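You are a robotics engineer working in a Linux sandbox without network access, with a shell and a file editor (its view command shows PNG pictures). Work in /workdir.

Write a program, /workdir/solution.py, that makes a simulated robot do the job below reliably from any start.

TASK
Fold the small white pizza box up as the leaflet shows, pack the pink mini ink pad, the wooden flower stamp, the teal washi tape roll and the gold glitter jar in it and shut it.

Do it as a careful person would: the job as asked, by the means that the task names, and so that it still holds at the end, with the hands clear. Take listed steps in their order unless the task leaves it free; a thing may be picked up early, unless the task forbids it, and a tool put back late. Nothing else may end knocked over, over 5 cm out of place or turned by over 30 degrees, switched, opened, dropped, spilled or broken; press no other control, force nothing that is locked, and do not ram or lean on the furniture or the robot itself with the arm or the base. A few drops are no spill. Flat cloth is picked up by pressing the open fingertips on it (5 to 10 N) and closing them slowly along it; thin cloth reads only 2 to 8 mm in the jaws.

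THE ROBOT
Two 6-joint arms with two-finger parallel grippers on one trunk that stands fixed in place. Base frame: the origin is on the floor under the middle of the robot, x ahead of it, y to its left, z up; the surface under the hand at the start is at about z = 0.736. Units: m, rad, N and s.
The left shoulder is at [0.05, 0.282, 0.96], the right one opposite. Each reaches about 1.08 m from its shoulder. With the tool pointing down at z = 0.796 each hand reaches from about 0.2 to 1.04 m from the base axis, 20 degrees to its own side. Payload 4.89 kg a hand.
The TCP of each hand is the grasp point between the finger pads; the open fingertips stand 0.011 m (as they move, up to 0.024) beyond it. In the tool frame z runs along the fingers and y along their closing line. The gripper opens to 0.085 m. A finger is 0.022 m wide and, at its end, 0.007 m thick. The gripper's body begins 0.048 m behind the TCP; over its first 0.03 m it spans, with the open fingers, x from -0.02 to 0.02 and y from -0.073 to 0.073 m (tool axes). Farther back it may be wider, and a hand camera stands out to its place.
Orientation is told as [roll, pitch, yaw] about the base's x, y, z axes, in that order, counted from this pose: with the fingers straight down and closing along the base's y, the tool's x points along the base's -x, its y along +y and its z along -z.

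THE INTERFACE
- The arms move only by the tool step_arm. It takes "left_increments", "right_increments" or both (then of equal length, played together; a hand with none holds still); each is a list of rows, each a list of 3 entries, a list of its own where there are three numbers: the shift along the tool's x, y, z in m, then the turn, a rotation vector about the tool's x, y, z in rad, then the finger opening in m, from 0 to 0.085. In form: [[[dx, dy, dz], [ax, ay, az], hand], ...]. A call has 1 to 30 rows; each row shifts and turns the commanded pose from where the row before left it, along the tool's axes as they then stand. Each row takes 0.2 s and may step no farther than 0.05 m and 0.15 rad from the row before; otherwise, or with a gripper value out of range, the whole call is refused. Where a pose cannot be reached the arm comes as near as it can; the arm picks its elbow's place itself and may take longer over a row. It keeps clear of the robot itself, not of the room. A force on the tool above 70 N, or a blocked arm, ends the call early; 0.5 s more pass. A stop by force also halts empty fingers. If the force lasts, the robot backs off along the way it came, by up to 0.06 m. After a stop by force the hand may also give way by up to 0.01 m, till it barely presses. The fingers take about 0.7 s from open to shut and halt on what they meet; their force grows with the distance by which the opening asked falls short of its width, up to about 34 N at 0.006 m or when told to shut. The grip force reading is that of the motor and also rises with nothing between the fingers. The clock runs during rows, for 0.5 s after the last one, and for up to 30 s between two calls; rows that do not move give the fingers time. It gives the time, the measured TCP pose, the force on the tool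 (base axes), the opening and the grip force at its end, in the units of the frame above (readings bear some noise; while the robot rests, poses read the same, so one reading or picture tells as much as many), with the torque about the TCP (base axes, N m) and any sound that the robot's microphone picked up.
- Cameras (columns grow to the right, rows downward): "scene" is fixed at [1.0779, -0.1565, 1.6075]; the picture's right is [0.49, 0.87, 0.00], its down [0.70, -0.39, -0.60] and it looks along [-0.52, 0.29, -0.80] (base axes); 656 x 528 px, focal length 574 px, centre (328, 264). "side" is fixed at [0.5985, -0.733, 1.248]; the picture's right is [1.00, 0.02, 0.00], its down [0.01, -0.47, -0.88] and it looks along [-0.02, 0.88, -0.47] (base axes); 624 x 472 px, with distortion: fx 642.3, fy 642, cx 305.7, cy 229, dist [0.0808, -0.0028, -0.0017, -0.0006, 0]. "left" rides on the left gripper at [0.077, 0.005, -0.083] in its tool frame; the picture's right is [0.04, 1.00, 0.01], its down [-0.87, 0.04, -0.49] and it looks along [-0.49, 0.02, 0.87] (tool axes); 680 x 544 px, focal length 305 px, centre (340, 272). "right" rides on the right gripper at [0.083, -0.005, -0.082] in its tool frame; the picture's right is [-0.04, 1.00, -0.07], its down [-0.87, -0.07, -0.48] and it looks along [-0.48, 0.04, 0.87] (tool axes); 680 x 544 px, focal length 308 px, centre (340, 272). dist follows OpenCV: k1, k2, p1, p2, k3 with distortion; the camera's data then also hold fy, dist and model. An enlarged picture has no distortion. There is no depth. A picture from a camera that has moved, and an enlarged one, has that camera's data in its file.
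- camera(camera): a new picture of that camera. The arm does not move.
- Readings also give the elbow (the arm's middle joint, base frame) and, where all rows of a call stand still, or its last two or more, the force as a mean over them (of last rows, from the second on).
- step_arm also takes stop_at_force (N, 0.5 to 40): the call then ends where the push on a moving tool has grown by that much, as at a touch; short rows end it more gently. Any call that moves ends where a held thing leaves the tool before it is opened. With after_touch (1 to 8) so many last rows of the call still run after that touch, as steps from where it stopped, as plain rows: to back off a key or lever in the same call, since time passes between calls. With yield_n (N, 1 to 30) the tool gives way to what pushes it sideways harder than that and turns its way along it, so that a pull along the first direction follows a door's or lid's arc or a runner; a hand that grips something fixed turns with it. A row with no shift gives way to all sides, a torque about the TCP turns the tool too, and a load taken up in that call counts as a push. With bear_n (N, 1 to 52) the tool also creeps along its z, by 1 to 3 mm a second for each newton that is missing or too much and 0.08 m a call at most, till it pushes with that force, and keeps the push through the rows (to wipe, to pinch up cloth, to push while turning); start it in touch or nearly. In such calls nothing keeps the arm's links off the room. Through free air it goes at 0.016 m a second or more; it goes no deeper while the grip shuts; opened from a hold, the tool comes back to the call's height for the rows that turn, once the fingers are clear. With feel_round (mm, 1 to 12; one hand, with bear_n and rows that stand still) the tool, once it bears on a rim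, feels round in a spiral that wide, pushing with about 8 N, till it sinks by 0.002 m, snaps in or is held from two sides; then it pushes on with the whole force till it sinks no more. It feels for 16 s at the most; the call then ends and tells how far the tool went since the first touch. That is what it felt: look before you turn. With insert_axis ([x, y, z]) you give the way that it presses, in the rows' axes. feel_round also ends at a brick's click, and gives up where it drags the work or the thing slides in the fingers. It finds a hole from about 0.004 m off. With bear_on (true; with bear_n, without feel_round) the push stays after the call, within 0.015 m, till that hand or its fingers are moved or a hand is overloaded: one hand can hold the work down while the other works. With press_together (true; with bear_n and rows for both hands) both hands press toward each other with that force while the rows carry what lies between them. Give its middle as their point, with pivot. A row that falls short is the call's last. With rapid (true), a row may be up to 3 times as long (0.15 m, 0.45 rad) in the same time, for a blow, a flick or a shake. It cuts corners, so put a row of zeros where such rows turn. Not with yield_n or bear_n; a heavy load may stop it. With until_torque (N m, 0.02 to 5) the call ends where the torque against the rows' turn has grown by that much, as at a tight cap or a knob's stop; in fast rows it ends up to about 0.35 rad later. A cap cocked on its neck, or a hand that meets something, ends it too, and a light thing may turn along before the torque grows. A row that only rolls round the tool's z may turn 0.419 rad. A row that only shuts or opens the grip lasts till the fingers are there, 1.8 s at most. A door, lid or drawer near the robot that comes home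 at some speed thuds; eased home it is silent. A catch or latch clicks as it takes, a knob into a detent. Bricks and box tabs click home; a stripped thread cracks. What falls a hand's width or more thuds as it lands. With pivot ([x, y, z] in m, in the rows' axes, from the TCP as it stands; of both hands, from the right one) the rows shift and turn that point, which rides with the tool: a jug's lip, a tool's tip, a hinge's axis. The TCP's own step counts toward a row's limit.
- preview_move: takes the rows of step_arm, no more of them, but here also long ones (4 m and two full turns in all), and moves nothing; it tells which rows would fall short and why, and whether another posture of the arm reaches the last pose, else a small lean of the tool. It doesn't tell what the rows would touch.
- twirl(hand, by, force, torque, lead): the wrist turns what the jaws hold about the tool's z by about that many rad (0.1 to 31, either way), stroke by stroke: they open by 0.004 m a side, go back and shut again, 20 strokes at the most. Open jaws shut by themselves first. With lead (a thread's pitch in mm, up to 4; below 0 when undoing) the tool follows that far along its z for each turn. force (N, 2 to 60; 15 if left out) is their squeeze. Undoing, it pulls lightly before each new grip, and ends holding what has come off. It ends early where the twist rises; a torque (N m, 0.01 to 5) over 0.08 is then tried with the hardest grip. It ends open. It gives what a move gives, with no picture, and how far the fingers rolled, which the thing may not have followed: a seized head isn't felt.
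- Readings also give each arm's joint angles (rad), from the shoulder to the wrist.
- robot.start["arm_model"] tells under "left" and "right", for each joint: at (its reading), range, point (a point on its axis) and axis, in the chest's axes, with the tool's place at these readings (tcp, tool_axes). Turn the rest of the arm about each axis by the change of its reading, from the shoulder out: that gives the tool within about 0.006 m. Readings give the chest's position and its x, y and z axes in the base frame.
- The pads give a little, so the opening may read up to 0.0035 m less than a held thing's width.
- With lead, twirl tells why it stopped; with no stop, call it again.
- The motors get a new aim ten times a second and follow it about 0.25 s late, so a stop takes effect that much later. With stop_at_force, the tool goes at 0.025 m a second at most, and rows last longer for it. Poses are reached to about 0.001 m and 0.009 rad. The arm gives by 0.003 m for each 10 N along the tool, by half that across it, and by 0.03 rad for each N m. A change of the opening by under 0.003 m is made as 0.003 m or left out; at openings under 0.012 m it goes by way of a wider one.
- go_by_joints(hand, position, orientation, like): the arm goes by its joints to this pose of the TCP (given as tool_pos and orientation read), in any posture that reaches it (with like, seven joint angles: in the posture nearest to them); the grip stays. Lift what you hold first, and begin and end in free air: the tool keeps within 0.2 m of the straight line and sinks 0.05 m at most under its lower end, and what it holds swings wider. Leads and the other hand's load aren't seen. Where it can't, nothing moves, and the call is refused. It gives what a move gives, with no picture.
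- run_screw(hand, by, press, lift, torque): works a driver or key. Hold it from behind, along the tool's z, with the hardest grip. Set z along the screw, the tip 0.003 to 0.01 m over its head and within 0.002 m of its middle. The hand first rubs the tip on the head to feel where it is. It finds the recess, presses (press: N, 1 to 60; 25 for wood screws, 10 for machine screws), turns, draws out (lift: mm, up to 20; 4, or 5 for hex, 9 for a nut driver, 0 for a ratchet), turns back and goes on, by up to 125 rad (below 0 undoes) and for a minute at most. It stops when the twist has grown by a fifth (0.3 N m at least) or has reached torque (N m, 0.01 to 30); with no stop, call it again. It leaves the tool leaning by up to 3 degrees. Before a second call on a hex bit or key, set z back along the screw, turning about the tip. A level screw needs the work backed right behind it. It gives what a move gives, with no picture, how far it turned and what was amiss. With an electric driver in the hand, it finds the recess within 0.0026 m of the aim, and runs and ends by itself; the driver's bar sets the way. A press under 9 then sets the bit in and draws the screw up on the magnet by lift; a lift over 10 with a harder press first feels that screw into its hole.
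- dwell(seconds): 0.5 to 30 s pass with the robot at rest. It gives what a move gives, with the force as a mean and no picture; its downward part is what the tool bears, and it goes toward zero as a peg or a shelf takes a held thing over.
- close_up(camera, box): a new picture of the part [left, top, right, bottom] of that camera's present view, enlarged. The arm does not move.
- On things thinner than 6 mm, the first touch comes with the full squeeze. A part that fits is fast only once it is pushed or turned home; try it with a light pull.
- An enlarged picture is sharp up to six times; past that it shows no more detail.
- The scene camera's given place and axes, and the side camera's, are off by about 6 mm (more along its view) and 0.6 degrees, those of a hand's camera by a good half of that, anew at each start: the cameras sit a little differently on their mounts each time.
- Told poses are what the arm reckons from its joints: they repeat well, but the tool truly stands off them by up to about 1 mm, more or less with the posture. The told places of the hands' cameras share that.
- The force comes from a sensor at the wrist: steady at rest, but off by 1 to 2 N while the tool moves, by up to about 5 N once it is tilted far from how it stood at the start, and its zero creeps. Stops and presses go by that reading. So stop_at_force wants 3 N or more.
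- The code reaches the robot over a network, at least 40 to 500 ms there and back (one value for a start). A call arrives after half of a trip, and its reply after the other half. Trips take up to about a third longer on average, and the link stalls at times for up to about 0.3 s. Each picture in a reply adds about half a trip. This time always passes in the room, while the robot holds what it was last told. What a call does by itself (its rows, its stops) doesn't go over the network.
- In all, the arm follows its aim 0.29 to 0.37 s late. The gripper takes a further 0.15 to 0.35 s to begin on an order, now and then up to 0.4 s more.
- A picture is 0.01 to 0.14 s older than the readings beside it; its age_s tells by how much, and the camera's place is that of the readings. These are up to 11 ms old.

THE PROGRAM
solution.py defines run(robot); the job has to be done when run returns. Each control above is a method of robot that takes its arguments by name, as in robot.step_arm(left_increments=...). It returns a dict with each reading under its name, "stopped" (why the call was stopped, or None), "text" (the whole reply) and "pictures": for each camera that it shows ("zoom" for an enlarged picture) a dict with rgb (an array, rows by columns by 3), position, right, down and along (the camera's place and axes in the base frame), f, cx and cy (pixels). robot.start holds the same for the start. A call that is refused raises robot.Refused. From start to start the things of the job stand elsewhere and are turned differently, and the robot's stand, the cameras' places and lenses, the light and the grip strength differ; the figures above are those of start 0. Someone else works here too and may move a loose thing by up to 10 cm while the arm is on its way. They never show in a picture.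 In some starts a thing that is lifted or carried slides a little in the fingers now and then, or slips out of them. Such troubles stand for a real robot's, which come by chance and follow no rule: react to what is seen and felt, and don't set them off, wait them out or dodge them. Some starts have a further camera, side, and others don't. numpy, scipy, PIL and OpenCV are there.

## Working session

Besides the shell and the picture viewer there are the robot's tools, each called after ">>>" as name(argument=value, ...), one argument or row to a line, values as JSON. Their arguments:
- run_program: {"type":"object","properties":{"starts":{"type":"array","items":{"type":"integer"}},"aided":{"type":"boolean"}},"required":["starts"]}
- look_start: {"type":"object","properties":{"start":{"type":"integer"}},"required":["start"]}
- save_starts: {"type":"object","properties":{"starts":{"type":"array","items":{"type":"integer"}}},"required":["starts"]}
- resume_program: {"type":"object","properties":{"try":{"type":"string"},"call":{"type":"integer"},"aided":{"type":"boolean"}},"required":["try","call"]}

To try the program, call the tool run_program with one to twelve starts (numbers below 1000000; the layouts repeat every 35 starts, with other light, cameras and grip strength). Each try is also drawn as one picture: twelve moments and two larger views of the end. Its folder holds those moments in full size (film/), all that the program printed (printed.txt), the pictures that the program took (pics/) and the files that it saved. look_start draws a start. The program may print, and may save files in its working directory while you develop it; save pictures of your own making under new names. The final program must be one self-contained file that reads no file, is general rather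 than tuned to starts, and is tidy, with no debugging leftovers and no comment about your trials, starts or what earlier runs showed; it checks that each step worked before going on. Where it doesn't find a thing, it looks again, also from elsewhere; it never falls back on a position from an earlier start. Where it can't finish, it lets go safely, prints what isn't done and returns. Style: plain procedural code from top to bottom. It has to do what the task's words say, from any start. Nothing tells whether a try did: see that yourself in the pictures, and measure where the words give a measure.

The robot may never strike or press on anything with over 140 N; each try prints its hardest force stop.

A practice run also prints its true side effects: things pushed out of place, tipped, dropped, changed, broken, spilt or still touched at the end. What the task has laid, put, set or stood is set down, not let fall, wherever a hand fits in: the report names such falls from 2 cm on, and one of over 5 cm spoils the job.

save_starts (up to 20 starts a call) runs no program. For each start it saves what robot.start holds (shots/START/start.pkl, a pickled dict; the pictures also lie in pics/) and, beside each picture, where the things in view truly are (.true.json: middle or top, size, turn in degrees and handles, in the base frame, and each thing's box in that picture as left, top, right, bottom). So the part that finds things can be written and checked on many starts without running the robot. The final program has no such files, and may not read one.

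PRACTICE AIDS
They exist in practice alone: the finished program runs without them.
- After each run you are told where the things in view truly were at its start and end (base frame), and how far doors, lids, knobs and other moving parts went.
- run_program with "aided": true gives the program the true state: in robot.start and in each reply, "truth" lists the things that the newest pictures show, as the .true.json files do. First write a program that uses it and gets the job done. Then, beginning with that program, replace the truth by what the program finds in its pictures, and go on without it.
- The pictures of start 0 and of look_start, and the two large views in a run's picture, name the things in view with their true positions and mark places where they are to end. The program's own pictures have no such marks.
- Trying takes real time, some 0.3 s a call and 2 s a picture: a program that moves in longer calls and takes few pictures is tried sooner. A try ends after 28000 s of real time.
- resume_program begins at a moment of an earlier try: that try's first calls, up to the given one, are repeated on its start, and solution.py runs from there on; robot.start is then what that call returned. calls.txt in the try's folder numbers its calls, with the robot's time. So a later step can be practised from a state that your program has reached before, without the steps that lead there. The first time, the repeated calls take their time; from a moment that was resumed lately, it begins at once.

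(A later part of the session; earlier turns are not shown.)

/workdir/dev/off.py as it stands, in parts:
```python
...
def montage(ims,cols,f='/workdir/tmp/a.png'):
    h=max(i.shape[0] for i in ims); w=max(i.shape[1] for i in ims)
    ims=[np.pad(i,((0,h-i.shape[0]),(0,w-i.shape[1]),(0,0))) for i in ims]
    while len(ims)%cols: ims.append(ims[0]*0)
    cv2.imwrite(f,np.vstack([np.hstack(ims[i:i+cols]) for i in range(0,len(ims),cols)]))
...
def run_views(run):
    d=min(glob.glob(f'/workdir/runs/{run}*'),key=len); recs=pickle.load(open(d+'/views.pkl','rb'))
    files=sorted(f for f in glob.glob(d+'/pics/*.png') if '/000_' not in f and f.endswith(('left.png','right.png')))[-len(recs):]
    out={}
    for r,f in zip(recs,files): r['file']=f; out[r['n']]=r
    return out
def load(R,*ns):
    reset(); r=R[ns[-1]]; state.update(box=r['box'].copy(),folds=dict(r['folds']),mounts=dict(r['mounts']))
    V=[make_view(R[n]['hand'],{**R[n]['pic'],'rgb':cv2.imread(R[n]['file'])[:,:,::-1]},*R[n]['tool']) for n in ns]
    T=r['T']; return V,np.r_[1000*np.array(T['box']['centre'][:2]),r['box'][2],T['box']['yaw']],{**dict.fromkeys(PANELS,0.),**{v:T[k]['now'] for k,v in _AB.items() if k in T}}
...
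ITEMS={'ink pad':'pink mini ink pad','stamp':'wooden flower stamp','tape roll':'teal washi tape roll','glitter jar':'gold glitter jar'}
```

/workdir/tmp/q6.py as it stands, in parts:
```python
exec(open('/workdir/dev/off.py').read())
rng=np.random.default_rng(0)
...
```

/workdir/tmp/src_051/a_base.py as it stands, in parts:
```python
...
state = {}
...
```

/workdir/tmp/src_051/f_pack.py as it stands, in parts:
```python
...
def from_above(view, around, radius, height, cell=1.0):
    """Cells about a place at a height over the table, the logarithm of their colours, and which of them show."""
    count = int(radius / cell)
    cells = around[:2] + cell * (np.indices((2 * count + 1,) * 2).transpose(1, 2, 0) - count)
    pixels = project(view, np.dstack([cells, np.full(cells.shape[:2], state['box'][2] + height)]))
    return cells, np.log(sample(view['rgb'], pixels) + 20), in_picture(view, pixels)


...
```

```bash
cd /workdir && for d in runs/054*; do echo "# $d"; grep "look d\|PIC\|blocked\|limit" $d/log.txt | sed 's/  */ /g; s/| true.*//; s/\] \[0\.[0-9]*, -\?0\.[0-9]*, 0\.[0-9]*\]$//' | cut -c1-70; sed '/spot 400/,$d' $d/log.txt | grep -c stopped; done
```

```text
# runs/054_start62
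[33 68s] look d [ 4.8 -2.4 0.3] q0.84 
[44 99s] look d [1.9 2.5 1.4] q0.83 
[54 121s] look d [ 1.3 -0. 1. ] q0.84 
[80 192s] PIC tape roll 90 [0.751, 0.805
[91 222s] PIC tape roll 180 [0.755, 0.774
[102 253s] PIC stamp 90 [0.755, 0.799
[113 284s] PIC stamp 180 [0.755, 0.779
[125 319s] PIC glitter jar 87 [0.752, 0.795
[137 352s] PIC glitter jar 180 [0.755, 0.783
0
# runs/054_start76
[35 73s] look d [ 3. -0.3 -1.1] q0.90 
[60 144s] PIC tape roll 90 [0.736, 0.79
[71 175s] PIC tape roll 180 [0.741, 0.762
[83 208s] PIC ink pad 85 [0.74, 0.79
[95 240s] PIC ink pad 180 [0.741, 0.761
[106 274s] PIC stamp 90 [0.741, 0.787
[117 305s] PIC stamp 180 [0.741, 0.766
[128 338s] PIC glitter jar 87 [0.733, 0.784
[139 369s] PIC glitter jar 180 [0.741, 0.768
0
# runs/054_start77
[33 70s] look d [1.4 2. 0.9] q0.92 
[59 138s] PIC tape roll 90 [0.738, 0.793
[70 168s] PIC tape roll 180 [0.744, 0.764
[82 201s] PIC ink pad 85 [0.743, 0.793
[93 230s] PIC ink pad 180 [0.744, 0.764
[97 245s] blocked out of reach
[102 255s] PIC stamp 90 [0.744, 0.792
[106 268s] blocked out of reach
[111 278s] PIC stamp 90 [0.744, 0.792
[122 309s] PIC glitter jar 87 [0.741, 0.785
[133 339s] PIC glitter jar 180 [0.744, 0.77
0
# runs/054_start80
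[33 70s] look d [-0.4 1.3 1. ] q0.95 
[43 92s] look d [-0.2 0.7 1.1] q0.95 
[53 119s] look d [1.3 1.4 0.7] q0.95 
[63 140s] look d [ 0.3 3.6 -0.3] q0.93 
[89 215s] PIC tape roll 90 [0.738, 0.795
[100 245s] PIC tape roll 180 [0.743, 0.762
[111 279s] PIC ink pad 85 [0.742, 0.792
[123 310s] PIC ink pad 180 [0.743, 0.764
[134 342s] PIC stamp 90 [0.743, 0.788
[145 374s] PIC stamp 180 [0.743, 0.767
[156 408s] PIC glitter jar 87 [0.736, 0.786
[168 440s] PIC glitter jar 180 [0.743, 0.77
2
```

```bash
cd /workdir && wc -l src/*.py && cat src/f_pack.py
```

```text
  100 src/a_base.py
  159 src/b_move.py
  266 src/c_see.py
  295 src/d_table.py
  258 src/e_fold.py
  181 src/f_pack.py
  100 src/g_shut.py
   32 src/z_run.py
 1391 total
# ---------------------------------------------------------------- seeing the things

BOARD, FLOOR = 8.0, 3.0
ROUND = 1

# Thing: its usual length, width and height, the turn after which it looks the same, the mix of the colour
# channels in which it stands out, and how its top looks in that mix, at points given as complex numbers.
THINGS = {
    'tape roll': ((44.5, 44.5, 20), ROUND, (-1, 1, 0), lambda p: (abs(p) > 16) & (abs(p) < 22.2)),
    'ink pad': ((50, 50, 21), 360, (1, -1.5, 0.5),
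                lambda p: (abs(p.real) < 25) & (abs(p.imag) < 25) & ((abs(p.real) > 21) | (abs(p.imag - 6.5) > 14.5))),
    'stamp': ((46, 34, 25), 180, (1, 0, 0),
              lambda p: 0.3 * (abs(p.real) < 23) * (abs(p.imag) < 17) - (abs(p) < 11.6 - np.cos(6 * np.angle(p)))),
    'glitter jar': ((36.5, 36.5, 28), ROUND, (0.5, 0, 0.5), lambda p: abs(p) < 18.2),
}


def slopes(image):
    return np.dstack(np.gradient(cv2.GaussianBlur(image.astype(np.float32), (0, 0), 1)))


def from_above(view, around, radius, height, cell=1.0):
    """Cells about a place at a height over the table, the logarithm of their colours, and which of them show."""
    count = int(radius / cell)
    cells = around[:2] + cell * (np.indices((2 * count + 1,) * 2).transpose(1, 2, 0) - count)
    pixels = project(view, np.dstack([cells, np.full(cells.shape[:2], state['box'][2] + height)]))
    return cells, np.log(sample(view['rgb'], pixels) + 20), in_picture(view, pixels)


def spot_thing(view, name, others, around, radius, foot, cell):
    """The best match of a thing's top near a place, apart from the others: how good it is, its place, yaw and size."""
    size, period, mix, shape = THINGS[name]
    cells, colours, seen = from_above(view, around, radius + 40, foot + size[2], cell)
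    for other in others:
        seen &= length(cells - other['place']) > other['size'][1] / 2 + 2
    edges = slopes(colours @ mix)
    edges *= (seen / np.hypot(length(edges), 0.03))[..., None]
    half, matches = int(40 / cell), []
    fine = cell * (np.indices((4 * half + 2,) * 2).T @ (1j, 1) - (2 * half + 0.5) * (1 + 1j)) / 2
    for yaw, scale in product(np.arange(0, period, 5 * cell), np.arange(0.88, 1.13, 0.03 * cell)):
        drawn = shape(fine / scale * np.exp(-1j * np.radians(yaw))).astype(np.float32)
        stencil = slopes(cv2.resize(drawn, None, fx=0.5, fy=0.5))
        _, match, _, (j, i) = cv2.minMaxLoc(cv2.matchTemplate(edges, stencil / length(stencil).sum(), cv2.TM_CCORR))
        matches.append({'match': match, 'place': cells[i + half, j + half], 'yaw': yaw, 'size': scale * np.array(size)})
    return max(matches, key=lambda found: found['match'])


def spot_things(views, around, radius, foot=BOARD, cell=1.0, least=0.6):
    """The things that the pictures show near a place, each where it shows best."""
    best = {}
    for view in views:
        shown = []
        for name in THINGS:
            found = spot_thing(view, name, shown, around, radius, foot, cell)
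            if found['match'] > least:
                shown.append(found)
                best[name] = max(found, best.get(name, found), key=lambda found: found['match'])
    state['things'].update(best)
    return best


def search_things():
    spot_things(survey(), state['box'][:2] - (0, 150), 400, cell=2.0, least=0.55)
    stand_back(LEFT)


def in_box(place):
    return abs(to_box((*place, 0))[:2]).max() < 62


def footing(view, place):
    """The height of what a thing stands on: the box, the yellowish board or the table."""
    cells, colours, seen = from_above(view, place, 200, BOARD, 2)
    yellow, near = colours[seen] @ YELLOW, abs(length(cells[seen] - place) - 42) < 8
    return FLOOR if in_box(place) else BOARD * (np.mean(yellow[near] > np.percentile(yellow, 20) + 0.17) > 0.2)


def look_at_thing(name):
    """Finds a thing from straight above, and its neighbours with it; tells the height of its foot."""
    for _ in range(5):
        if name in state['things']:
            place = state['things'][name]['place']
            axes = tool_axes(max(bearing(place - arm_base(RIGHT)[:2]) - 100, -80), -12)
            view, = views_from({RIGHT: (np.r_[place, state['box'][2] + 270] - axes @ HAND_CAMERA, axes, OPEN)}, 170)
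            found = spot_things([view], place, 150, FLOOR if in_box(place) else BOARD).get(name)
            if found and length(found['place'] - place) < 30:
                return footing(view, found['place'])
            if found:
                continue
        search_things()
    raise Unfinished(f'the {name} is not to be found')


# ---------------------------------------------------------------- packing

# Each thing's place in the box and the hand's azimuth there; the fingers have room in any order.
SLOTS = {'ink pad': ((-29, 34, 0), 90), 'glitter jar': ((40, 35, 0), 180),
         'stamp': ((-37, -33, 0), 180), 'tape roll': ((31, -30, 0), 90)}
CARRYING_HEIGHT = 49.0


def distance_to_thing(points, name):
    thing = state['things'][name]
    local = abs((points[..., :2] - thing['place']) @ turn(UP, thing['yaw'])[:2, :2])
    if THINGS[name][1] == ROUND:
        return length(local) - thing['size'][0] / 2
    beyond = local - thing['size'][:2] / 2
    return length(beyond.clip(0)) + beyond.max(-1).clip(None, 0)


def best_grip(name):
    """The room that the open fingers have round a thing at the best azimuth, and that azimuth."""
    thing, options = state['things'][name], []
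    section = np.array([(x, side * (thing['size'][1] / 2 + y), 0)
                        for x, y, side in product((-11, 0, 11), (4, 10, 17), HANDS)])
    for azimuth in wrap(thing['yaw'] + np.arange(0, 360, {360: 90, 180: 180, ROUND: 10}[THINGS[name][1]]) - 35) + 35:
        fingers = section @ turn(UP, azimuth).T + (*thing['place'], 0)
        room = min(8, abs(abs(to_box(fingers)[:, :2]).max(1) - 78).min() - 4,
                   *[distance_to_thing(fingers, other).min() for other in state['things'] if other != name])
        if abs(azimuth - 35) < 105:
            options.append((room - abs(azimuth - 45) / 100, azimuth))
    return max(options)


def holding(name, place, foot, azimuth, gap=0):
    """The pose that holds a thing with its foot at a height."""
    width = state['things'][name]['size'][1]
    return *world_pose((*place[:2], state['box'][2] + foot + 3), width, azimuth)[:2], gap


def carry(name, place, foot, azimuth):
    """Takes the held thing round the lid and just over the wall, and lowers it until it stands."""
    here, axes, _ = lifted = raised(state['aims'][RIGHT], CARRYING_HEIGHT + 2)
    detours = [(np.r_[to_world((max(x, 170), 20, 0))[:2], here[2]], axes, 0)
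               for x, y, _ in to_box([here, (*place[:2], 0)]) if y > 62]
    move(RIGHT, lifted, step=12, wait=1)
    move(RIGHT, *detours, holding(name, place, CARRYING_HEIGHT, azimuth), step=25, wait=3)
    move(RIGHT, holding(name, place, foot + 15, azimuth), step=10, stop_at_force=4)
    with suppress(Blocked):
        move(RIGHT, holding(name, place, foot - 8, azimuth), step=1.5, stop_at_force=4)


def let_go():
    state['carrying'] = False
    set_gap(RIGHT, min(grip_width(RIGHT) + 9, OPEN), wait=4)
    move(RIGHT, raised(state['aims'][RIGHT], 60), step=15)


def pack(name):
    """Puts a thing in its slot, or back where it was if something is in the way."""
    foot = look_at_thing(name)
    thing, (room, azimuth) = state['things'][name], best_grip(name)
    grip = holding(name, thing['place'], foot, azimuth, thing['size'][1] + np.clip(8 + room, 6, 14))
    travel({RIGHT: raised(grip, 170)}, 170)
    travel({RIGHT: grip}, 55)
    set_gap(RIGHT, 0, wait=5)
    state['carrying'] = abs(grip_width(RIGHT) - thing['size'][1]) < 7
    try:
        if state['carrying']:
            carry(name, to_world(SLOTS[name][0]), FLOOR, state['box'][3] + SLOTS[name][1])
    except Blocked:
        if grip_width(RIGHT) > thing['size'][1] - 7:
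            carry(name, thing['place'], foot, azimuth)
    let_go()


def pack_things():
    search_things()
    for attempt in range(14):
        inside = spot_things(look(OPEN_BOX, height=170), state['box'], 62, FLOOR, least=0.55)
        missing = [name for name in THINGS if name not in inside
                   or length(inside[name]['place'] - to_world(SLOTS[name][0])[:2]) > 8 + 10 * max(attempt - 9, 0)]
        if not missing:
            return
        make_room_for('packing', OPEN_BOX)
        with suppress(Blocked):
            stand_back(LEFT)
            pack(max(missing, key=lambda name: best_grip(name)[0] if name in state['things'] else -99))
    raise Unfinished('not in the box: ' + ', '.join(missing))
```

```bash
cd /workdir && cat dev/x3.py && cat dev/off.py && cat mk.py
```

```text
def _above(name):
    place=1000*np.array(_D['T'][_IT[name]]['centre'][:2])
    axes = tool_axes(max(bearing(place - arm_base(RIGHT)[:2]) - 100, -80), -12)
    views_from({RIGHT: (np.r_[place, state['box'][2] + 270] - axes @ HAND_CAMERA, axes, OPEN)}, 120)
    t=_D['T'][_IT[name]]; log('PIC',name,t['tilt'],t['foot_top_z'],t['centre'])
    return 1000*np.array(t['centre'][:2]),1000*np.array(t['foot_top_z'])
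def run(robot):
    begin(robot); find_blank(); turn_blank()
    search_things()
    for name in THINGS:
        th=state['things'][name]; az=best_grip(name)[1]; w=th['size'][1]
        if length(th['place']-arm_base(RIGHT)[:2])>700: continue
        for l0,l1 in ((-45,40),(-8,40)):
            try:
                place,(z0,z1)=_above(name) if l0==-8 else (th['place'],(state['box'][2]+8,0))
                h=12 if l0==-45 else max(4,z1-z0-25)
                grip=(*world_pose((*place,z0+h),w,az,l0)[:2],w+14)
                travel({RIGHT:grip},70); set_gap(RIGHT,0,wait=5); log('w',grip_width(RIGHT))
                az=70; P=lambda z:(*world_pose((*th['place'],state['box'][2]+8+z),w,az,l1)[:2],0)
                move(RIGHT,raised(state['aims'][RIGHT],70),P(70),step=15,wait=3)
                with suppress(Blocked): move(RIGHT,P(36),step=10,stop_at_force=4); move(RIGHT,P(10),step=1.5,stop_at_force=4)
                let_go()
            except Blocked as e: log('blocked',str(e)[:50]); let_go()
        _above(name)
    survey()
import pickle,glob,time,sys
for f in sorted(glob.glob('/workdir/src/*.py')): exec(compile(open(f).read(),f,'exec'))
np.set_printoptions(precision=2,suppress=True,linewidth=200)
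def reset():
    state.update(mounts={LEFT:np.zeros(6),RIGHT:np.zeros(6)},folds={n:0.0 for n in PANELS},box=np.array([0,0,740.,0]))
def survey_data(s):
    reset(); d=pickle.load(open(f'/workdir/runs/042_start{s}/survey.pkl','rb'))
    V=[make_view(LEFT if p['hand']=='left' else RIGHT,p,p['tool'][0]*1000,p['tool'][1],85) for p in d['pics']]
    return V,np.r_[d['o']*1000,d['yaw']],d['T']
def draw(view,pose,folds,names,k=2):
    im=cv2.resize(view['rgb'][:,:,::-1].astype(np.uint8),None,fx=k,fy=k); fr=panel_frames(pose,folds)
    for n in names:
        _,px,o,_=rim_in_view(view,fr,n)
        for p,q in zip(px,o): cv2.line(im,tuple(np.round((p+.5)*k-.5).astype(int)),tuple(np.round((p+.5+2*q)*k-.5).astype(int)),(0,0,255),1)
    return im
def montage(ims,cols,f='/workdir/tmp/a.png'):
    h=max(i.shape[0] for i in ims); w=max(i.shape[1] for i in ims)
    ims=[np.pad(i,((0,h-i.shape[0]),(0,w-i.shape[1]),(0,0))) for i in ims]
    while len(ims)%cols: ims.append(ims[0]*0)
    cv2.imwrite(f,np.vstack([np.hstack(ims[i:i+cols]) for i in range(0,len(ims),cols)]))
_AB = {'left side':('side',-1),'right side':('side',1),'left back ear':('back ear',-1),'right back ear':('back ear',1),'left front ear':('front ear',-1),'right front ear':('front ear',1),'back wall':'back','front wall':'front','wall top':'top','inner wall':'inner','lid':'lid','lid flap':'flap','left lid wing':('wing',-1),'right lid wing':('wing',1)}
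def run_views(run):
    d=min(glob.glob(f'/workdir/runs/{run}*'),key=len); recs=pickle.load(open(d+'/views.pkl','rb'))
    files=sorted(f for f in glob.glob(d+'/pics/*.png') if '/000_' not in f and f.endswith(('left.png','right.png')))[-len(recs):]
    out={}
    for r,f in zip(recs,files): r['file']=f; out[r['n']]=r
    return out
def load(R,*ns):
    reset(); r=R[ns[-1]]; state.update(box=r['box'].copy(),folds=dict(r['folds']),mounts=dict(r['mounts']))
    V=[make_view(R[n]['hand'],{**R[n]['pic'],'rgb':cv2.imread(R[n]['file'])[:,:,::-1]},*R[n]['tool']) for n in ns]
    T=r['T']; return V,np.r_[1000*np.array(T['box']['centre'][:2]),r['box'][2],T['box']['yaw']],{**dict.fromkeys(PANELS,0.),**{v:T[k]['now'] for k,v in _AB.items() if k in T}}
import json
def shot_truth(s):
    T={}
    for f in glob.glob(f'/workdir/shots/{s}/pics/*.true.json'):
        d=json.load(open(f)); d=d if isinstance(d,list) else d.get('things',d)
        for t in d: T[t['name'].replace('small white pizza ','').replace('box ','')]=t
    return T
def shot(s):
    reset(); d=pickle.load(open(f'/workdir/shots/{s}/start.pkl','rb')); state['reading']=d; T=shot_truth(s)
    state['box']=np.r_[1000*np.array(T['box']['centre'][:2]),1000*T['box']['foot_top_z'][0],T['box']['yaw']]
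    return [make_view(h,d['pictures'][HANDS[h]],*measured(h),85) for h in HANDS],T
ITEMS={'ink pad':'pink mini ink pad','stamp':'wooden flower stamp','tape roll':'teal washi tape roll','glitter jar':'gold glitter jar'}
# python3 mk.py [final | RUNDIRPREFIX STAGE] ; optional env X=dev/extra.py appended
import sys,glob,zlib,base64,pickle,os
src=''.join(open(f).read() for f in sorted(glob.glob('src/*.py')))
if sys.argv[1:]!=['final']:
    res='_RESUME=None\n'
    if len(sys.argv)>2:
        f=glob.glob(f'runs/{sys.argv[1]}*/state_{sys.argv[2]}.pkl'); f=min(f,key=len); raw=open(f,'rb').read(); print(f,'call',pickle.loads(raw)['n'])
        res=f'import pickle,zlib,base64\n_RESUME=pickle.loads(zlib.decompress(base64.b64decode({base64.b64encode(zlib.compress(raw))!r})))\n'
    src+=res+open('dev/shim.py').read()+(open(os.environ['X']).read() if os.environ.get('X') else '')
open('solution.py','w').write(src); compile(src,'s','exec')
```

```bash
cd /workdir && cat src/a_base.py src/b_move.py src/d_table.py src/z_run.py
```

```text
"""Fold the pizza box, pack the four craft things into it and shut it.

Lengths are in mm and angles in degrees. Box coordinates have their origin on the table under the
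middle of the box floor, with x to the right, y toward the lid and z up.
A hand is named by its side of the box: -1 is left and +1 is right.
"""
import re
from contextlib import suppress
from itertools import product

import cv2
import numpy as np
from scipy import ndimage
from scipy.optimize import least_squares
from scipy.spatial.transform import Rotation

LEFT, RIGHT = -1, 1
HANDS = {LEFT: 'left', RIGHT: 'right'}
OPEN = 85.0
WRIST_LENGTH = 242.0
WRIST_NEAREST, WRIST_FARTHEST = 300.0, 895.0
HAND_CAMERA = np.array([80.0, 0.0, -82.0])
UP = np.array([0.0, 0.0, 1.0])

state = {}


class Unfinished(Exception):
    """A step cannot be completed."""


class Blocked(Exception):
    """An arm was stopped or fell short of its aim."""


# ---------------------------------------------------------------- geometry

def cos(angle):
    return np.cos(np.radians(angle))


def sin(angle):
    return np.sin(np.radians(angle))


def turn(axis, angle):
    return Rotation.from_rotvec(np.radians(angle) * np.asarray(axis, float)).as_matrix()


def heading(angle):
    return np.array([cos(angle), sin(angle), 0.0])


def bearing(vector):
    return np.degrees(np.arctan2(vector[..., 1], vector[..., 0]))


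def wrap(angle, period=360):
    return (angle + period / 2) % period - period / 2


def length(vector):
    return np.linalg.norm(vector, axis=-1)


def to_world(points, pose=None):
    """Box coordinates to the base frame; a pose is (x, y, table height, yaw)."""
    pose = state['box'] if pose is None else pose
    return np.asarray(points, float) @ turn(UP, pose[3]).T + pose[:3]


def to_box(points):
    return (np.asarray(points, float) - state['box'][:3]) @ turn(UP, state['box'][3])


def tool_axes(azimuth, lean=0.0, roll=0.0):
    """Tool orientation: the side without the camera faces the azimuth, and the tip leans that way."""
    return turn(UP, azimuth) @ turn((0, 1, 0), -lean) @ turn((1, 0, 0), roll) @ np.diag([-1.0, 1.0, -1.0])


def tip_offset(gap, spot=(0, 0)):
    """From the TCP to a spot at the level of the fingertips, in tool axes."""
    return np.array([*spot, np.interp(gap, [20, 35, 50, 70, 85], [24, 23, 21, 16.3, 11])])


def world_pose(point, gap, azimuth, lean=0.0, roll=0.0, spot=(0, 0)):
    """The pose (TCP, axes, opening) that puts a spot of the fingertips on a point."""
    axes = tool_axes(azimuth, lean, roll)
    return np.asarray(point, float) - axes @ tip_offset(gap, spot), axes, gap


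def box_pose(point, gap, azimuth, lean=0.0, roll=0.0, spot=(0, 0)):
    return world_pose(to_world(point), gap, azimuth + state['box'][3], lean, roll, spot)


def inward(hand):
    """The box azimuth at which a hand faces the box from its own side."""
    return 90 + 90 * hand


# ---------------------------------------------------------------- moving the arms

def call(control, **arguments):
    reply = getattr(state['robot'], control)(**arguments)
    if 'left_tool_pos' in reply:
        state['reading'] = reply
    state['clicks'] += sum(line.count('click') for line in reply['text'].split('\n') if line.startswith('heard'))
    return reply


def reading(hand, name):
    return np.array(state['reading'][f'{HANDS[hand]}_{name}'], float)


def grip_width(hand):
    return 1000 * float(reading(hand, 'grip_width'))


def measured(hand):
    axes = Rotation.from_euler('xyz', reading(hand, 'orientation')).as_matrix() @ tool_axes(0)
    return 1000 * reading(hand, 'tool_pos'), axes


def fingertip(hand, spot=(0, 0)):
    tcp, axes = measured(hand)
    return tcp + axes @ tip_offset(state['aims'][hand][2], spot)


def off_aim(hand):
    return length(measured(hand)[0] - state['aims'][hand][0])


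def aim_at_measured(hand):
    state['aims'][hand] = (*measured(hand), state['aims'][hand][2])


def swing(start, end):
    """The turn about the vertical, by way of the robot's front, and the tilt that lead from one pose to another."""
    before, after = (wrap(bearing(pose[1][:, 1]) - 100) for pose in (start, end))
    return after - before, np.degrees(Rotation.from_matrix(start[1].T @ turn(UP, before - after) @ end[1]).as_rotvec())


def blend(start, end, share):
    yaw, tilt = swing(start, end)
    return start[0] + share * (end[0] - start[0]), turn(UP, share * yaw) @ start[1] @ turn(tilt, share), end[2]


def increment(start, end):
    return [(start[1].T @ (end[0] - start[0]) / 1000).tolist(),
            Rotation.from_matrix(start[1].T @ end[1]).as_rotvec().tolist(), float(end[2]) / 1000]


def in_rows(paths, step):
    """The hands' paths cut into rows of at most step mm."""
    rows = {hand: [state['aims'][hand]] for hand in paths}
    for poses in zip(*paths.values()):
        legs = [(rows[hand][-1], pose) for hand, pose in zip(paths, poses)]
        count = int(max(max(length(b[0] - a[0]) / step, length(np.r_[swing(a, b)]) / 7) for a, b in legs)) + 1
        for hand, pose in zip(paths, poses):
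            rows[hand] += [blend(rows[hand][-1], pose, (k + 1) / count) for k in range(count)]
    return {hand: poses[1:] for hand, poses in rows.items()}


def move_hands(paths, step=40, wait=0, **guard):
    """Takes each hand through its poses, then stands still for wait rows.

    Two fingers that leave the card count as a lost hold and end a call, so such a stop is gone on from.
    """
    rows = in_rows({hand: [*poses, *poses[-1:] * wait] for hand, poses in paths.items()}, step)
    while any(rows.values()):
        increments = {f'{HANDS[hand]}_increments': list(map(increment, [state['aims'][hand]] + poses, poses[:30]))
                      for hand, poses in rows.items()}
        reply = call('step_arm', **increments, **guard)
        stop = reply['stopped'] or ('out of reach' if 'out of reach' in reply['text'] else '')
        row, count = re.search(r'row (\d+)', stop), max(map(len, rows.values()))
        done = int(row.group(1)) if row else min(count, 30)
        state['aims'].update({hand: poses[done - 1] for hand, poses in rows.items()})
        rows = {hand: poses[done:] for hand, poses in rows.items()}
        if not stop and any(off_aim(hand) > 30 for hand in rows):
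            stop = 'an arm fell short'
        if stop:
            rest = {hand: [aim] + rows.get(hand, [aim] * (count - done)) for hand, aim in state['aims'].items()}
            for hand in HANDS:
                aim_at_measured(hand)
            if 'held thing' not in stop or state['carrying']:
                raise Blocked(stop)
            rows = in_rows(rest, step)


def move(hand, *poses, **options):
    move_hands({hand: poses}, **options)


def set_gap(hand, gap, wait=3):
    move(hand, (*state['aims'][hand][:2], gap), wait=wait)


def raised(pose, height):
    """The pose lifted until its fingertips are at least so high over the table."""
    tcp, axes, gap = pose
    return tcp + UP * max(0, state['box'][2] + height - (tcp + axes @ tip_offset(gap))[2]), axes, gap


def travel(targets, height=70):
    """Goes up, across at no less than the height, and feels its way down to the targets."""
    move_hands({hand: [raised(state['aims'][hand], height), raised(pose, height)]
                for hand, pose in targets.items()}, wait=3)
    for hand in targets:
        if off_aim(hand) > 1:
            aim_at_measured(hand)
    if any(length(pose[0] - state['aims'][hand][0]) > 0.5 for hand, pose in targets.items()):
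        move_hands({hand: [pose] for hand, pose in targets.items()}, step=10, stop_at_force=7)


def arm_base(hand):
    return np.array([60.0, -420.0 * hand, 960.0])


def out_of_reach(hand, wrists):
    """By how much wrist places lie too near to or too far from the arm's base."""
    distance = length(wrists[..., :2] - arm_base(hand)[:2])
    return np.maximum(WRIST_NEAREST - distance, distance - WRIST_FARTHEST).clip(0)


def wrist_of(pose):
    return pose[0] - WRIST_LENGTH * pose[1][:, 2]


def within_reach(hand, pose):
    """The pose shifted level until the arm can take it."""
    wrist = wrist_of(pose) - arm_base(hand)
    distance = length(wrist[:2])
    allowed = np.clip(distance, WRIST_NEAREST, np.sqrt(WRIST_FARTHEST ** 2 - 1.2 * wrist[2] ** 2))
    return pose[0] + (allowed - distance) * heading(bearing(wrist)), pose[1], pose[2]


def stand_back(hand):
    """Takes a hand out of the other's way."""
    travel({hand: within_reach(hand, box_pose((200 * hand, -20, 220), OPEN, inward(hand), 20))}, 110)


def press(hand, pose_at, depth, force):
    """Pushes in by the depth, or less where the arm is stiff enough to reach the force sooner; tells how far."""
    free = reading(hand, 'ft_force')
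    move(hand, pose_at(0.6 * depth), step=3, wait=2)
    depth *= np.clip(0.6 * force / (length(reading(hand, 'ft_force') - free) + 0.1), 0.6, 1)
    move(hand, pose_at(depth), step=3, wait=1)
    return depth


def hold_down(hand, x, y, gap=0, force=26, height=75):
    """Presses the flat card onto the table, leaning away to the hand's own side."""
    def finger(depth):
        return box_pose((x, y, 3 - depth), gap, inward(hand), 27, spot=(11, 0))

    travel({hand: finger(-6)}, 175 if state['folds']['back'] else height)
    press(hand, finger, force / 2, force)


# ---------------------------------------------------------------- looking

def take_view(hand):
    picture = call('camera', camera=HANDS[hand])['pictures'][HANDS[hand]]
    return make_view(hand, picture, *measured(hand), state['aims'][hand][2])


def views_from(poses, height):
    with suppress(Blocked):
        travel({hand: within_reach(hand, pose) for hand, pose in poses.items()}, height)
    call('dwell', seconds=0.5)
    return [take_view(hand) for hand in poses]


def views_of_box(y=0, height=100):
    """Pictures of the box from its left and from its right."""
    ahead = np.clip(state['box'][3] + 90, -20, 25)
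    return views_from({hand: world_pose(to_world((0, y, 185)) - 90 * heading(ahead + 90 * hand), OPEN,
                                        ahead + 90 * hand, 27) for hand in HANDS}, height)


def search_box(views, names, yaws, guesses=(), height=False):
    fits = [fit_box(views, pose, names, height) for pose in (*guesses, *box_candidates(views, names, yaws))]
    return max(fits, key=lambda fit: fit[2])


def measure_fold(views, name):
    """Sets a crease to the angle at which its rim matches the pictures best, in doubt near the expected one."""
    angles, scores = np.arange(-12.0, 126.0), []
    for angle in angles:
        shown, sure = rim_scores(views, state['box'], {**state['folds'], name: angle}, SHOWN_BY.get(name, [name]))
        scores.append((shown - 0.25 - 0.15 * sure).sum())
    favour = (1 + 0.5 * np.exp(-((angles - state['folds'][name]) / 15) ** 4)) * np.where(abs(angles) < 8, 0.6, 1)
    angle = angles[(ndimage.gaussian_filter1d(scores, 1).clip(1) * favour).argmax()]
    state['folds'][name] = angle * (angle > 11)


def see_which_way_rocked(views, firm):
    """Once its back wall is bent, the box lies either on its floor or on its lid."""
    folds, options = state['folds'], []
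    for floor, back in {(folds['floor'], folds['back']), (folds['back'], folds['floor'])}:
        folds.update(floor=floor, back=back)
        options.append((fit_box(views, state['box'], firm)[2], floor, back))
    _, folds['floor'], folds['back'] = max(options)


def look(firm, unsure=(), y=0, height=100):
    """Finds the box by its firm panels, anywhere on the table if need be, then measures the unsure creases."""
    yaws = state['box'][3] + np.arange(-60, 61, 3)
    for _ in range(3):
        views = views_of_box(y, height)
        pose, folds, match = fit_box(views, state['box'], firm)
        if match < 0.72:
            see_which_way_rocked(views, firm)
            pose, folds, match = search_box(views, firm, yaws, [state['box']])
        near = match > 0.62 and length(pose[:2] - state['box'][:2]) < 40
        if match < 0.62:
            pose, folds, match = search_box(survey(), firm, yaws, [state['box']])
        if match > 0.55:
            state['box'] = pose
        if near:
            state['folds'].update(folds)
            for name in unsure:
                measure_fold(views, name)
            return views
    raise Unfinished('the box is not to be found')


def survey():
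    """Pictures of the whole table from high above."""
    return [view for x, lean in ((510, -30), (600, 0), (785, 22))
            for view in views_from({hand: world_pose((x, -250 * hand, state['box'][2] + 330), OPEN, 0, lean)
                                    for hand in HANDS}, 250)]


def map_table(views):
    """Finds the table's front edge, and each cell's distance from whatever else stands on the table."""
    points, detail, yellow, seen = map_points(state['box'][2], 2), 0, 0, 1e-15
    for view in views:
        pixels = project(view, points)
        colour = np.log(sample(view['rgb'], pixels) + 20)
        sharp = length(cv2.GaussianBlur(colour, (0, 0), 0.8) - cv2.GaussianBlur(colour, (0, 0), 2.5))
        weight = in_picture(view, pixels) / length(points - view['eye']) ** 3
        tint = cv2.GaussianBlur(colour @ YELLOW, (0, 0), 1.5)
        yellow = yellow + (tint - np.percentile(tint[weight > 0], 35)) * weight
        detail, seen = detail + ndimage.maximum_filter(sharp, 3) * weight, seen + weight
    detail, yellow, points = (detail / seen)[::2, ::2], (yellow / seen)[::2, ::2], map_points(state['box'][2])

    middle = to_world((0, 66, 0))
    angle, back, aside = np.meshgrid(np.arange(-35, 35, 0.5), np.arange(0, 500, 4), np.arange(-500, 400, 10),
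                                     indexing='ij')
    lines = np.stack([middle[0] - back * cos(angle) - aside * sin(angle),
                      middle[1] - back * sin(angle) + aside * cos(angle)], -1)
    cover = on_map(np.minimum(detail / 0.12, 1), lines).mean(2)
    nearest = np.flatnonzero(cover.max(0) > 0.8 * cover.max())[0]
    i, j = np.unravel_index(ndimage.uniform_filter(cover, 3)[:, :nearest + 6].argmax(), cover[:, :nearest + 6].shape)
    state['edge'] = heading(angle[i, j, 0])[:2], middle @ heading(angle[i, j, 0]) - back[i, j, 0]

    card = np.zeros(MAP_SHAPE, np.uint8)
    for panel in PANELS.values():
        corners = (to_world(np.pad(panel['hull'], ((0, 0), (0, 1))))[:, :2] - MAP_CORNER) / MAP_CELL
        cv2.fillConvexPoly(card, corners[:, ::-1].round().astype(np.int32), 1)
    things = (detail > 0.07) | (yellow > 0.25)
    things &= (on_table(points) > 24) & (ndimage.distance_transform_edt(card == 0) > 3.5)
    taken = np.zeros(MAP_SHAPE, np.uint8)
    for contour in cv2.findContours(things.astype(np.uint8), cv2.RETR_EXTERNAL, cv2.CHAIN_APPROX_NONE)[0]:
        if len(contour) > 30:
            cv2.fillConvexPoly(taken, cv2.convexHull(contour), 1)
    state['room'] = MAP_CELL * (ndimage.distance_transform_edt(1 - taken) - ndimage.distance_transform_edt(taken))


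def on_map(cells, points):
    return ndimage.map_coordinates(cells, np.moveaxis((points[..., :2] - MAP_CORNER) / MAP_CELL, -1, 0),
                                   order=1, mode='nearest')


def on_table(points):
    """How far points lie behind the table's front edge."""
    return points[..., :2] @ state['edge'][0] - state['edge'][1]


def feel_table_height():
    """Lowers a fingertip onto the blank until the arm gives."""
    spot = to_world((0, 30, 0))
    azimuth = bearing(spot - arm_base(LEFT)) - np.interp(length((spot - arm_base(LEFT))[:2]), [450, 750], [80, 20])
    high, low = (world_pose(spot + UP * z, 0, azimuth, 27, spot=(11, 0)) for z in (17, -11))
    with suppress(Blocked):
        travel({LEFT: high, RIGHT: world_pose((500, -300, spot[2] + 300), OPEN, 45, 10)}, 300)
        for share in np.arange(1, 10) / 9:
            move(LEFT, blend(high, low, share))
            if (measured(LEFT)[0] - state['aims'][LEFT][0])[2] > 2:
                return fingertip(LEFT, (11, 0))[2] - 3
    return None


def find_blank():
    """Finds the flat blank, feels the table's height on it and trues up the hand cameras by it."""
    reaches = (20, 14, 14, 8, 4, 2.5, 2)
    for _ in range(4):
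        state['mounts'] = {hand: np.zeros(6) for hand in HANDS}
        views = survey()
        pose = search_box(views, PANELS, np.arange(-270.0, 90.0, 3), height=True)[0]
        pose, _, match = fit_box(views, pose, PANELS, height=True, mounts=True, reaches=reaches)
        if match < 0.65:
            continue
        state['box'] = pose
        felt = feel_table_height()
        pose[2] = felt or pose[2]
        near = views_of_box(y=30)
        state['box'] = fit_box(views + near, pose, PANELS, mounts=True, reaches=reaches[2:])[0]
        if felt and min(rim_match(some, state['box'], state['folds'], PANELS) for some in (views, near)) > 0.68:
            map_table(views)
            return
    raise Unfinished('the flat box is not to be found')


# ---------------------------------------------------------------- sliding the box to where it can be worked on

def mirrored(*points):
    return np.array([(side * x, y, 0.0) for x, y in points for side in HANDS])


TRAY_OUTLINE = [(78, y) for y in range(-84, 125, 26)]
LID_OUTLINE = [(95, 146), (104, 163), (104, 193), (104, 224), (104, 255), (80, 280), (55, 305), (18, 305)]
BLANK_OUTLINE = [(24, -167), (72, -167), (105, -128)] + [(116, y) for y in range(-107, 125, 28)] + LID_OUTLINE
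# Notches in the blank's right half: a point of each of their two edges, and the way the edge faces.
NOTCHES = [([(90, 124.3, 0), (88, 136, 0)], [90, -42]), ([(90, -128, 0), (73.6, -133, 0)], [-90, -4])]

# For each part of the job: the room it needs, the points that must be on the table, and where the wrists go.
NEEDS = {
    'sides': (mirrored(*BLANK_OUTLINE, (140, -12), (140, 12)), mirrored((60, -60)),
              {hand: [(150 * hand, 0, 0), (125 * hand, -115, 0), (125 * hand, 115, 0)] for hand in HANDS}),
    'front': (mirrored(*TRAY_OUTLINE, *LID_OUTLINE, (75, -120), (72, -167)), mirrored((10, -135)),
              {LEFT: [(-180, -77, 0), (-125, 40, 0)], RIGHT: [(0, -200, 0), (0, -45, 0)]}),
    'lid': (mirrored(*TRAY_OUTLINE, *LID_OUTLINE, (122, 185), (20, 322)), mirrored((60, 15)),
            {LEFT: [(-150, 185, 0), (-15, 338, 0)], RIGHT: [(130, 185, 0), (75, 140, 0), (0, -220, 0), (0, 95, 0)]}),
    'packing': (mirrored(*TRAY_OUTLINE, (75, 180), (75, 240), (20, 270)), mirrored((70, -78)),
                {LEFT: [(-80, 245, 0), (-80, -135, 0)], RIGHT: [(-35, 35, 0), (150, 110, 0), (200, -78, 0)]}),
}


def shortfall(job, places, yaw):
    """How many mm of room, table and reach a job lacks with the box at each of the places."""
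    outline, support, wrists = NEEDS[job]

    def placed(points):
        return places[..., None, :2] + (np.asarray(points, float) @ turn(UP, yaw).T)[:, :2]

    return ((8 - on_map(state['room'], placed(outline))).clip(0).max(-1) + (-on_table(placed(support))).clip(0).max(-1)
            + sum(out_of_reach(hand, placed(wrists[hand])).max(-1) for hand in HANDS) * 1.5)


def straight_ahead(places):
    """The direction halfway between the two arms' directions to a place."""
    return sum(bearing(places[..., :2] - arm_base(hand)[:2]) for hand in HANDS) / 2


def best_pose(weights):
    """The pose, with the lid pointing away from the robot, that best suits the weighted jobs."""
    places, yaws = state['box'][:2] + 8.0 * (np.indices((81, 81)).reshape(2, -1).T - 40), np.arange(-102, -69, 4)
    costs = [sum(weight * shortfall(job, places, yaw) for job, weight in weights.items())
             + 0.03 * length(places - state['box'][:2]) + 0.3 * abs(yaw + 90 - 0.5 * straight_ahead(places))
             for yaw in yaws]
    k, i = np.unravel_index(np.argmin(costs), np.shape(costs))
    return np.r_[places[i], state['box'][2], yaws[k]]


def sliding_path(goal):
    """Poses from the blank's to the goal that keep it on the table and clear of other things."""
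    count = int(max(abs(goal[3] - state['box'][3]) / 5, length(goal[:2] - state['box'][:2]) / 15)) + 3
    path, outline = np.linspace(state['box'], goal, count), mirrored(*BLANK_OUTLINE)

    def bent(change):
        return path + np.pad(change.reshape(-1, 2), ((1, 1), (0, 2)))

    def costs(change):
        rims = np.array([to_world(outline, pose) for pose in bent(change)])
        middles = np.array([to_world((0, 66, 0), pose) for pose in bent(change)])
        return np.r_[np.diff(middles, axis=0).ravel(), 2 * (12 - on_map(state['room'], rims)).clip(0).ravel(),
                     (110 - on_table(middles)).clip(0)]

    return bent(least_squares(costs, np.zeros(2 * count - 4), x_scale=20, max_nfev=40).x)


def in_notch(hand, notch, side, jaw, pose, play=0.6, z=-0.5):
    """The pose in which one open finger stands in a notch; unlike shut fingers it gives when it grazes the table."""
    points, normals = np.array(notch[0]) * (side, 1, 1), np.array([heading(way) for way in notch[1]]) * (side, 1, 1)
    azimuth = 10 + hand * (65 + np.clip(wrap(hand * (bearing((0, 66, 0) - points[0]) + pose[3] - 10) - 65), -50, 50))
    section = np.array([(x, y, 0) for x in (-11, 11) for y in (-3.5, 3.5)]) @ turn(UP, azimuth - pose[3]).T
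    spot = np.linalg.solve(normals[:, :2], (normals * points).sum(1) - (section @ normals.T).min(0) + play)
    return world_pose(to_world((*spot, z), pose), OPEN, azimuth, roll=-5 * jaw, spot=(0, jaw * (OPEN / 2 + 3.5)))


def sliding_grip(path):
    """How far along the path the blank can be led in one go, and each hand's notch, its side and the finger."""
    grips, strains = [], []
    for (left, right), side, *jaws in product(((0, 0), (0, 1), (1, 0)), HANDS, HANDS, HANDS):
        grip = {LEFT: (NOTCHES[left], side, jaws[0]), RIGHT: (NOTCHES[right], -side, jaws[1])}
        tracks = {hand: np.array([wrist_of(in_notch(hand, *grip[hand], pose)) for pose in path]) for hand in HANDS}
        apart = (tracks[LEFT] - tracks[RIGHT]) @ heading(straight_ahead(path[0]) + 90)
        stretch = sum(out_of_reach(hand, tracks[hand]) for hand in HANDS)
        grips.append(grip)
        strains.append(np.maximum.accumulate(np.maximum(200 - apart, 2 * stretch) - apart / 100))
    for allowed in (10, 30, 45):
        count = (np.min(strains, 0) < allowed).sum()
        if count > 2:
            break
    return count, grips[np.argmin(strains, 0)[count - 1]]


def turn_blank():
    """Leads the flat blank into the working pose with a fingertip in a notch on either side."""
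    def fingers(poses, *where):
        return {hand: [in_notch(hand, *grip[hand], pose, *where) for pose in poses] for hand in HANDS}

    goal = best_pose({**dict.fromkeys(NEEDS, 0.15), 'sides': 1})
    for _ in range(12):
        if abs(goal[3] - state['box'][3]) < 6 and length(goal[:2] - state['box'][:2]) < 12:
            return
        path = sliding_path(goal)
        count, grip = sliding_grip(path[:13])
        if count < 2:
            break
        with suppress(Blocked):
            travel({hand: poses[0] for hand, poses in fingers(path[:1], 3.5, 6).items()}, 90)
            move_hands(fingers(path[:1], 3.5), step=1.5, wait=1)
            with suppress(Blocked):
                move_hands(fingers(path[:count]), step=10, wait=2, stop_at_force=20)
            reached = np.argmin(sum(length([pose[0] for pose in poses] - measured(hand)[0])
                                    for hand, poses in fingers(path).items()))
            state['box'] = path[reached]
            move_hands(fingers([path[reached]], 3.5, 5), step=6)
        look(PANELS, y=30)
    raise Unfinished('the flat box cannot be turned to face the robot')


def make_room_for(job, firm):
    """Slides the box by its left wall or wing if the next job cannot be done where it lies."""
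    def grip(gap):
        return box_pose((-71, 185, 14) if state['folds']['floor'] else (-78, 10, 16), gap, 90, 10)

    for _ in range(3):
        goal = best_pose({job: 1})
        if shortfall(job, state['box'], state['box'][3]) < shortfall(job, goal, goal[3]) + 8:
            return
        with suppress(Blocked):
            stand_back(RIGHT)
            travel({LEFT: grip(30)}, 110)
            set_gap(LEFT, 0)
            state['box'] = goal
            move(LEFT, grip(0), step=8, wait=2)
        set_gap(LEFT, 30)
        look(firm, y=60, height=170)


# ---------------------------------------------------------------- the job

def begin(robot):
    state.update(robot=robot, reading=robot.start, clicks=0, carrying=False, things={},
                 box=np.array([0, 0, 740.0, -90]), folds=dict.fromkeys(PANELS, 0.0))
    state['aims'] = {hand: (*measured(hand), OPEN) for hand in HANDS}


def clear_hands():
    """Sets down whatever is still held, lets go and lifts both hands away."""
    if state['carrying']:
        tcp, axes, gap = state['aims'][RIGHT]
        with suppress(Blocked):
            move(RIGHT, (tcp - 60 * UP, axes, gap), step=2, stop_at_force=4)
        state['carrying'] = False
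    for hand in HANDS:
        with suppress(Blocked):
            set_gap(hand, min(grip_width(hand) + 12, OPEN))
            move(hand, raised(state['aims'][hand], 60), within_reach(hand, raised(state['aims'][hand], 220)), wait=2)


def run(robot):
    begin(robot)
    to_do = {'folding the box': fold_box, 'packing the things': pack_things, 'shutting the box': shut_box}
    try:
        for name, step in list(to_do.items()):
            step()
            del to_do[name]
        print('The box is folded, packed and shut.')
    except (Unfinished, Blocked, robot.Refused) as trouble:
        print(f'Not done: {", ".join(to_do)} ({trouble}).')
    clear_hands()
```

```bash
cd /workdir && cat > tmp/v1.py <<'E'
exec(open('/workdir/dev/off.py').read())
L={62:[('tape roll',80),('tape roll',91),('stamp',102),('stamp',113),('glitter jar',125),('glitter jar',137)],
76:[('tape roll',60),('ink pad',83),('ink pad',95),('stamp',106),('stamp',117),('glitter jar',128),('glitter jar',139)],
77:[('tape roll',59),('ink pad',82),('ink pad',93),('stamp',102),('glitter jar',122),('glitter jar',133)],
80:[('tape roll',89),('ink pad',111),('ink pad',123),('stamp',134),('stamp',145),('glitter jar',156),('glitter jar',168)]}
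ims=[]
for s,l in L.items():
    R=run_views(f'054_start{s}')
    for name,n in l:
        V,b,_=load(R,n); t=R[n]['T'][ITEMS[name]]
        c=1000*np.array(t['centre'][:2]); h=1000*t['foot_top_z'][1]-state['box'][2]
        cells,col,seen=from_above(V[0],c,50,h,0.5)
        im=np.ascontiguousarray((np.exp(col)-20).clip(0,255).astype(np.uint8)[:,:,::-1])
        cv2.putText(im,f'{s} {n} {t["tilt"]:.0f}',(2,12),0,.45,(0,0,255))
        ims.append((name,round(t['tilt']/90),im)); print(s,name,n,t['tilt'],t['yaw'],np.round(1000*np.array(t['size']),1),np.round(1000*np.array(t['foot_top_z'])-state['box'][2],1))
montage([i[2] for i in sorted(ims,key=lambda i:i[:2])],7)
E
python3 tmp/v1.py
```

```text
62 tape roll 80 90 -20.0 [45. 45. 19.] [ 4.5 58.5]
62 tape roll 91 180 -95.0 [45. 45. 19.] [ 8.5 27.5]
62 stamp 102 90 73.0 [44. 33. 24.] [ 8.5 52.5]
62 stamp 113 180 70.0 [44. 33. 24.] [ 8.5 32.5]
62 glitter jar 125 87 160.0 [37. 37. 28.] [ 5.5 48.5]
62 glitter jar 137 180 152.0 [37. 37. 28.] [ 8.5 36.5]
76 tape roll 60 90 -20.0 [45. 45. 21.] [ 3.3 57.3]
76 ink pad 83 85 -20.0 [48. 48. 20.] [ 7.3 57.3]
76 ink pad 95 180 -20.0 [48. 48. 20.] [ 8.3 28.3]
76 stamp 106 90 45.0 [46. 34. 25.] [ 8.3 54.3]
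76 stamp 117 180 -110.0 [46. 34. 25.] [ 8.3 33.3]
76 glitter jar 128 87 164.0 [35. 35. 27.] [ 0.3 51.3]
76 glitter jar 139 180 85.0 [35. 35. 27.] [ 8.3 35.3]
77 tape roll 59 90 -21.0 [44. 44. 20.] [ 3.2 58.2]
77 ink pad 82 85 -20.0 [49. 49. 20.] [ 8.2 58.2]
77 ink pad 93 180 -20.0 [49. 49. 20.] [ 9.2 29.2]
77 stamp 102 90 -129.0 [48. 36. 26.] [ 9.2 57.2]
77 glitter jar 122 87 -166.0 [39. 39. 26.] [ 6.2 50.2]
77 glitter jar 133 180 84.0 [39. 39. 26.] [ 9.2 35.2]
80 tape roll 89 90 -19.0 [46. 46. 19.] [ 3.1 60.1]
80 ink pad 111 85 70.0 [48. 48. 20.] [ 7.1 57.1]
80 ink pad 123 180 -111.0 [48. 48. 20.] [ 8.1 29.1]
80 stamp 134 90 -159.0 [45. 33. 24.] [ 8.1 53.1]
80 stamp 145 180 -110.0 [45. 33. 24.] [ 8.1 32.1]
80 glitter jar 156 87 -18.0 [36. 36. 27.] [ 1.1 51.1]
80 glitter jar 168 180 -50.0 [36. 36. 27.] [ 8.1 35.1]
```

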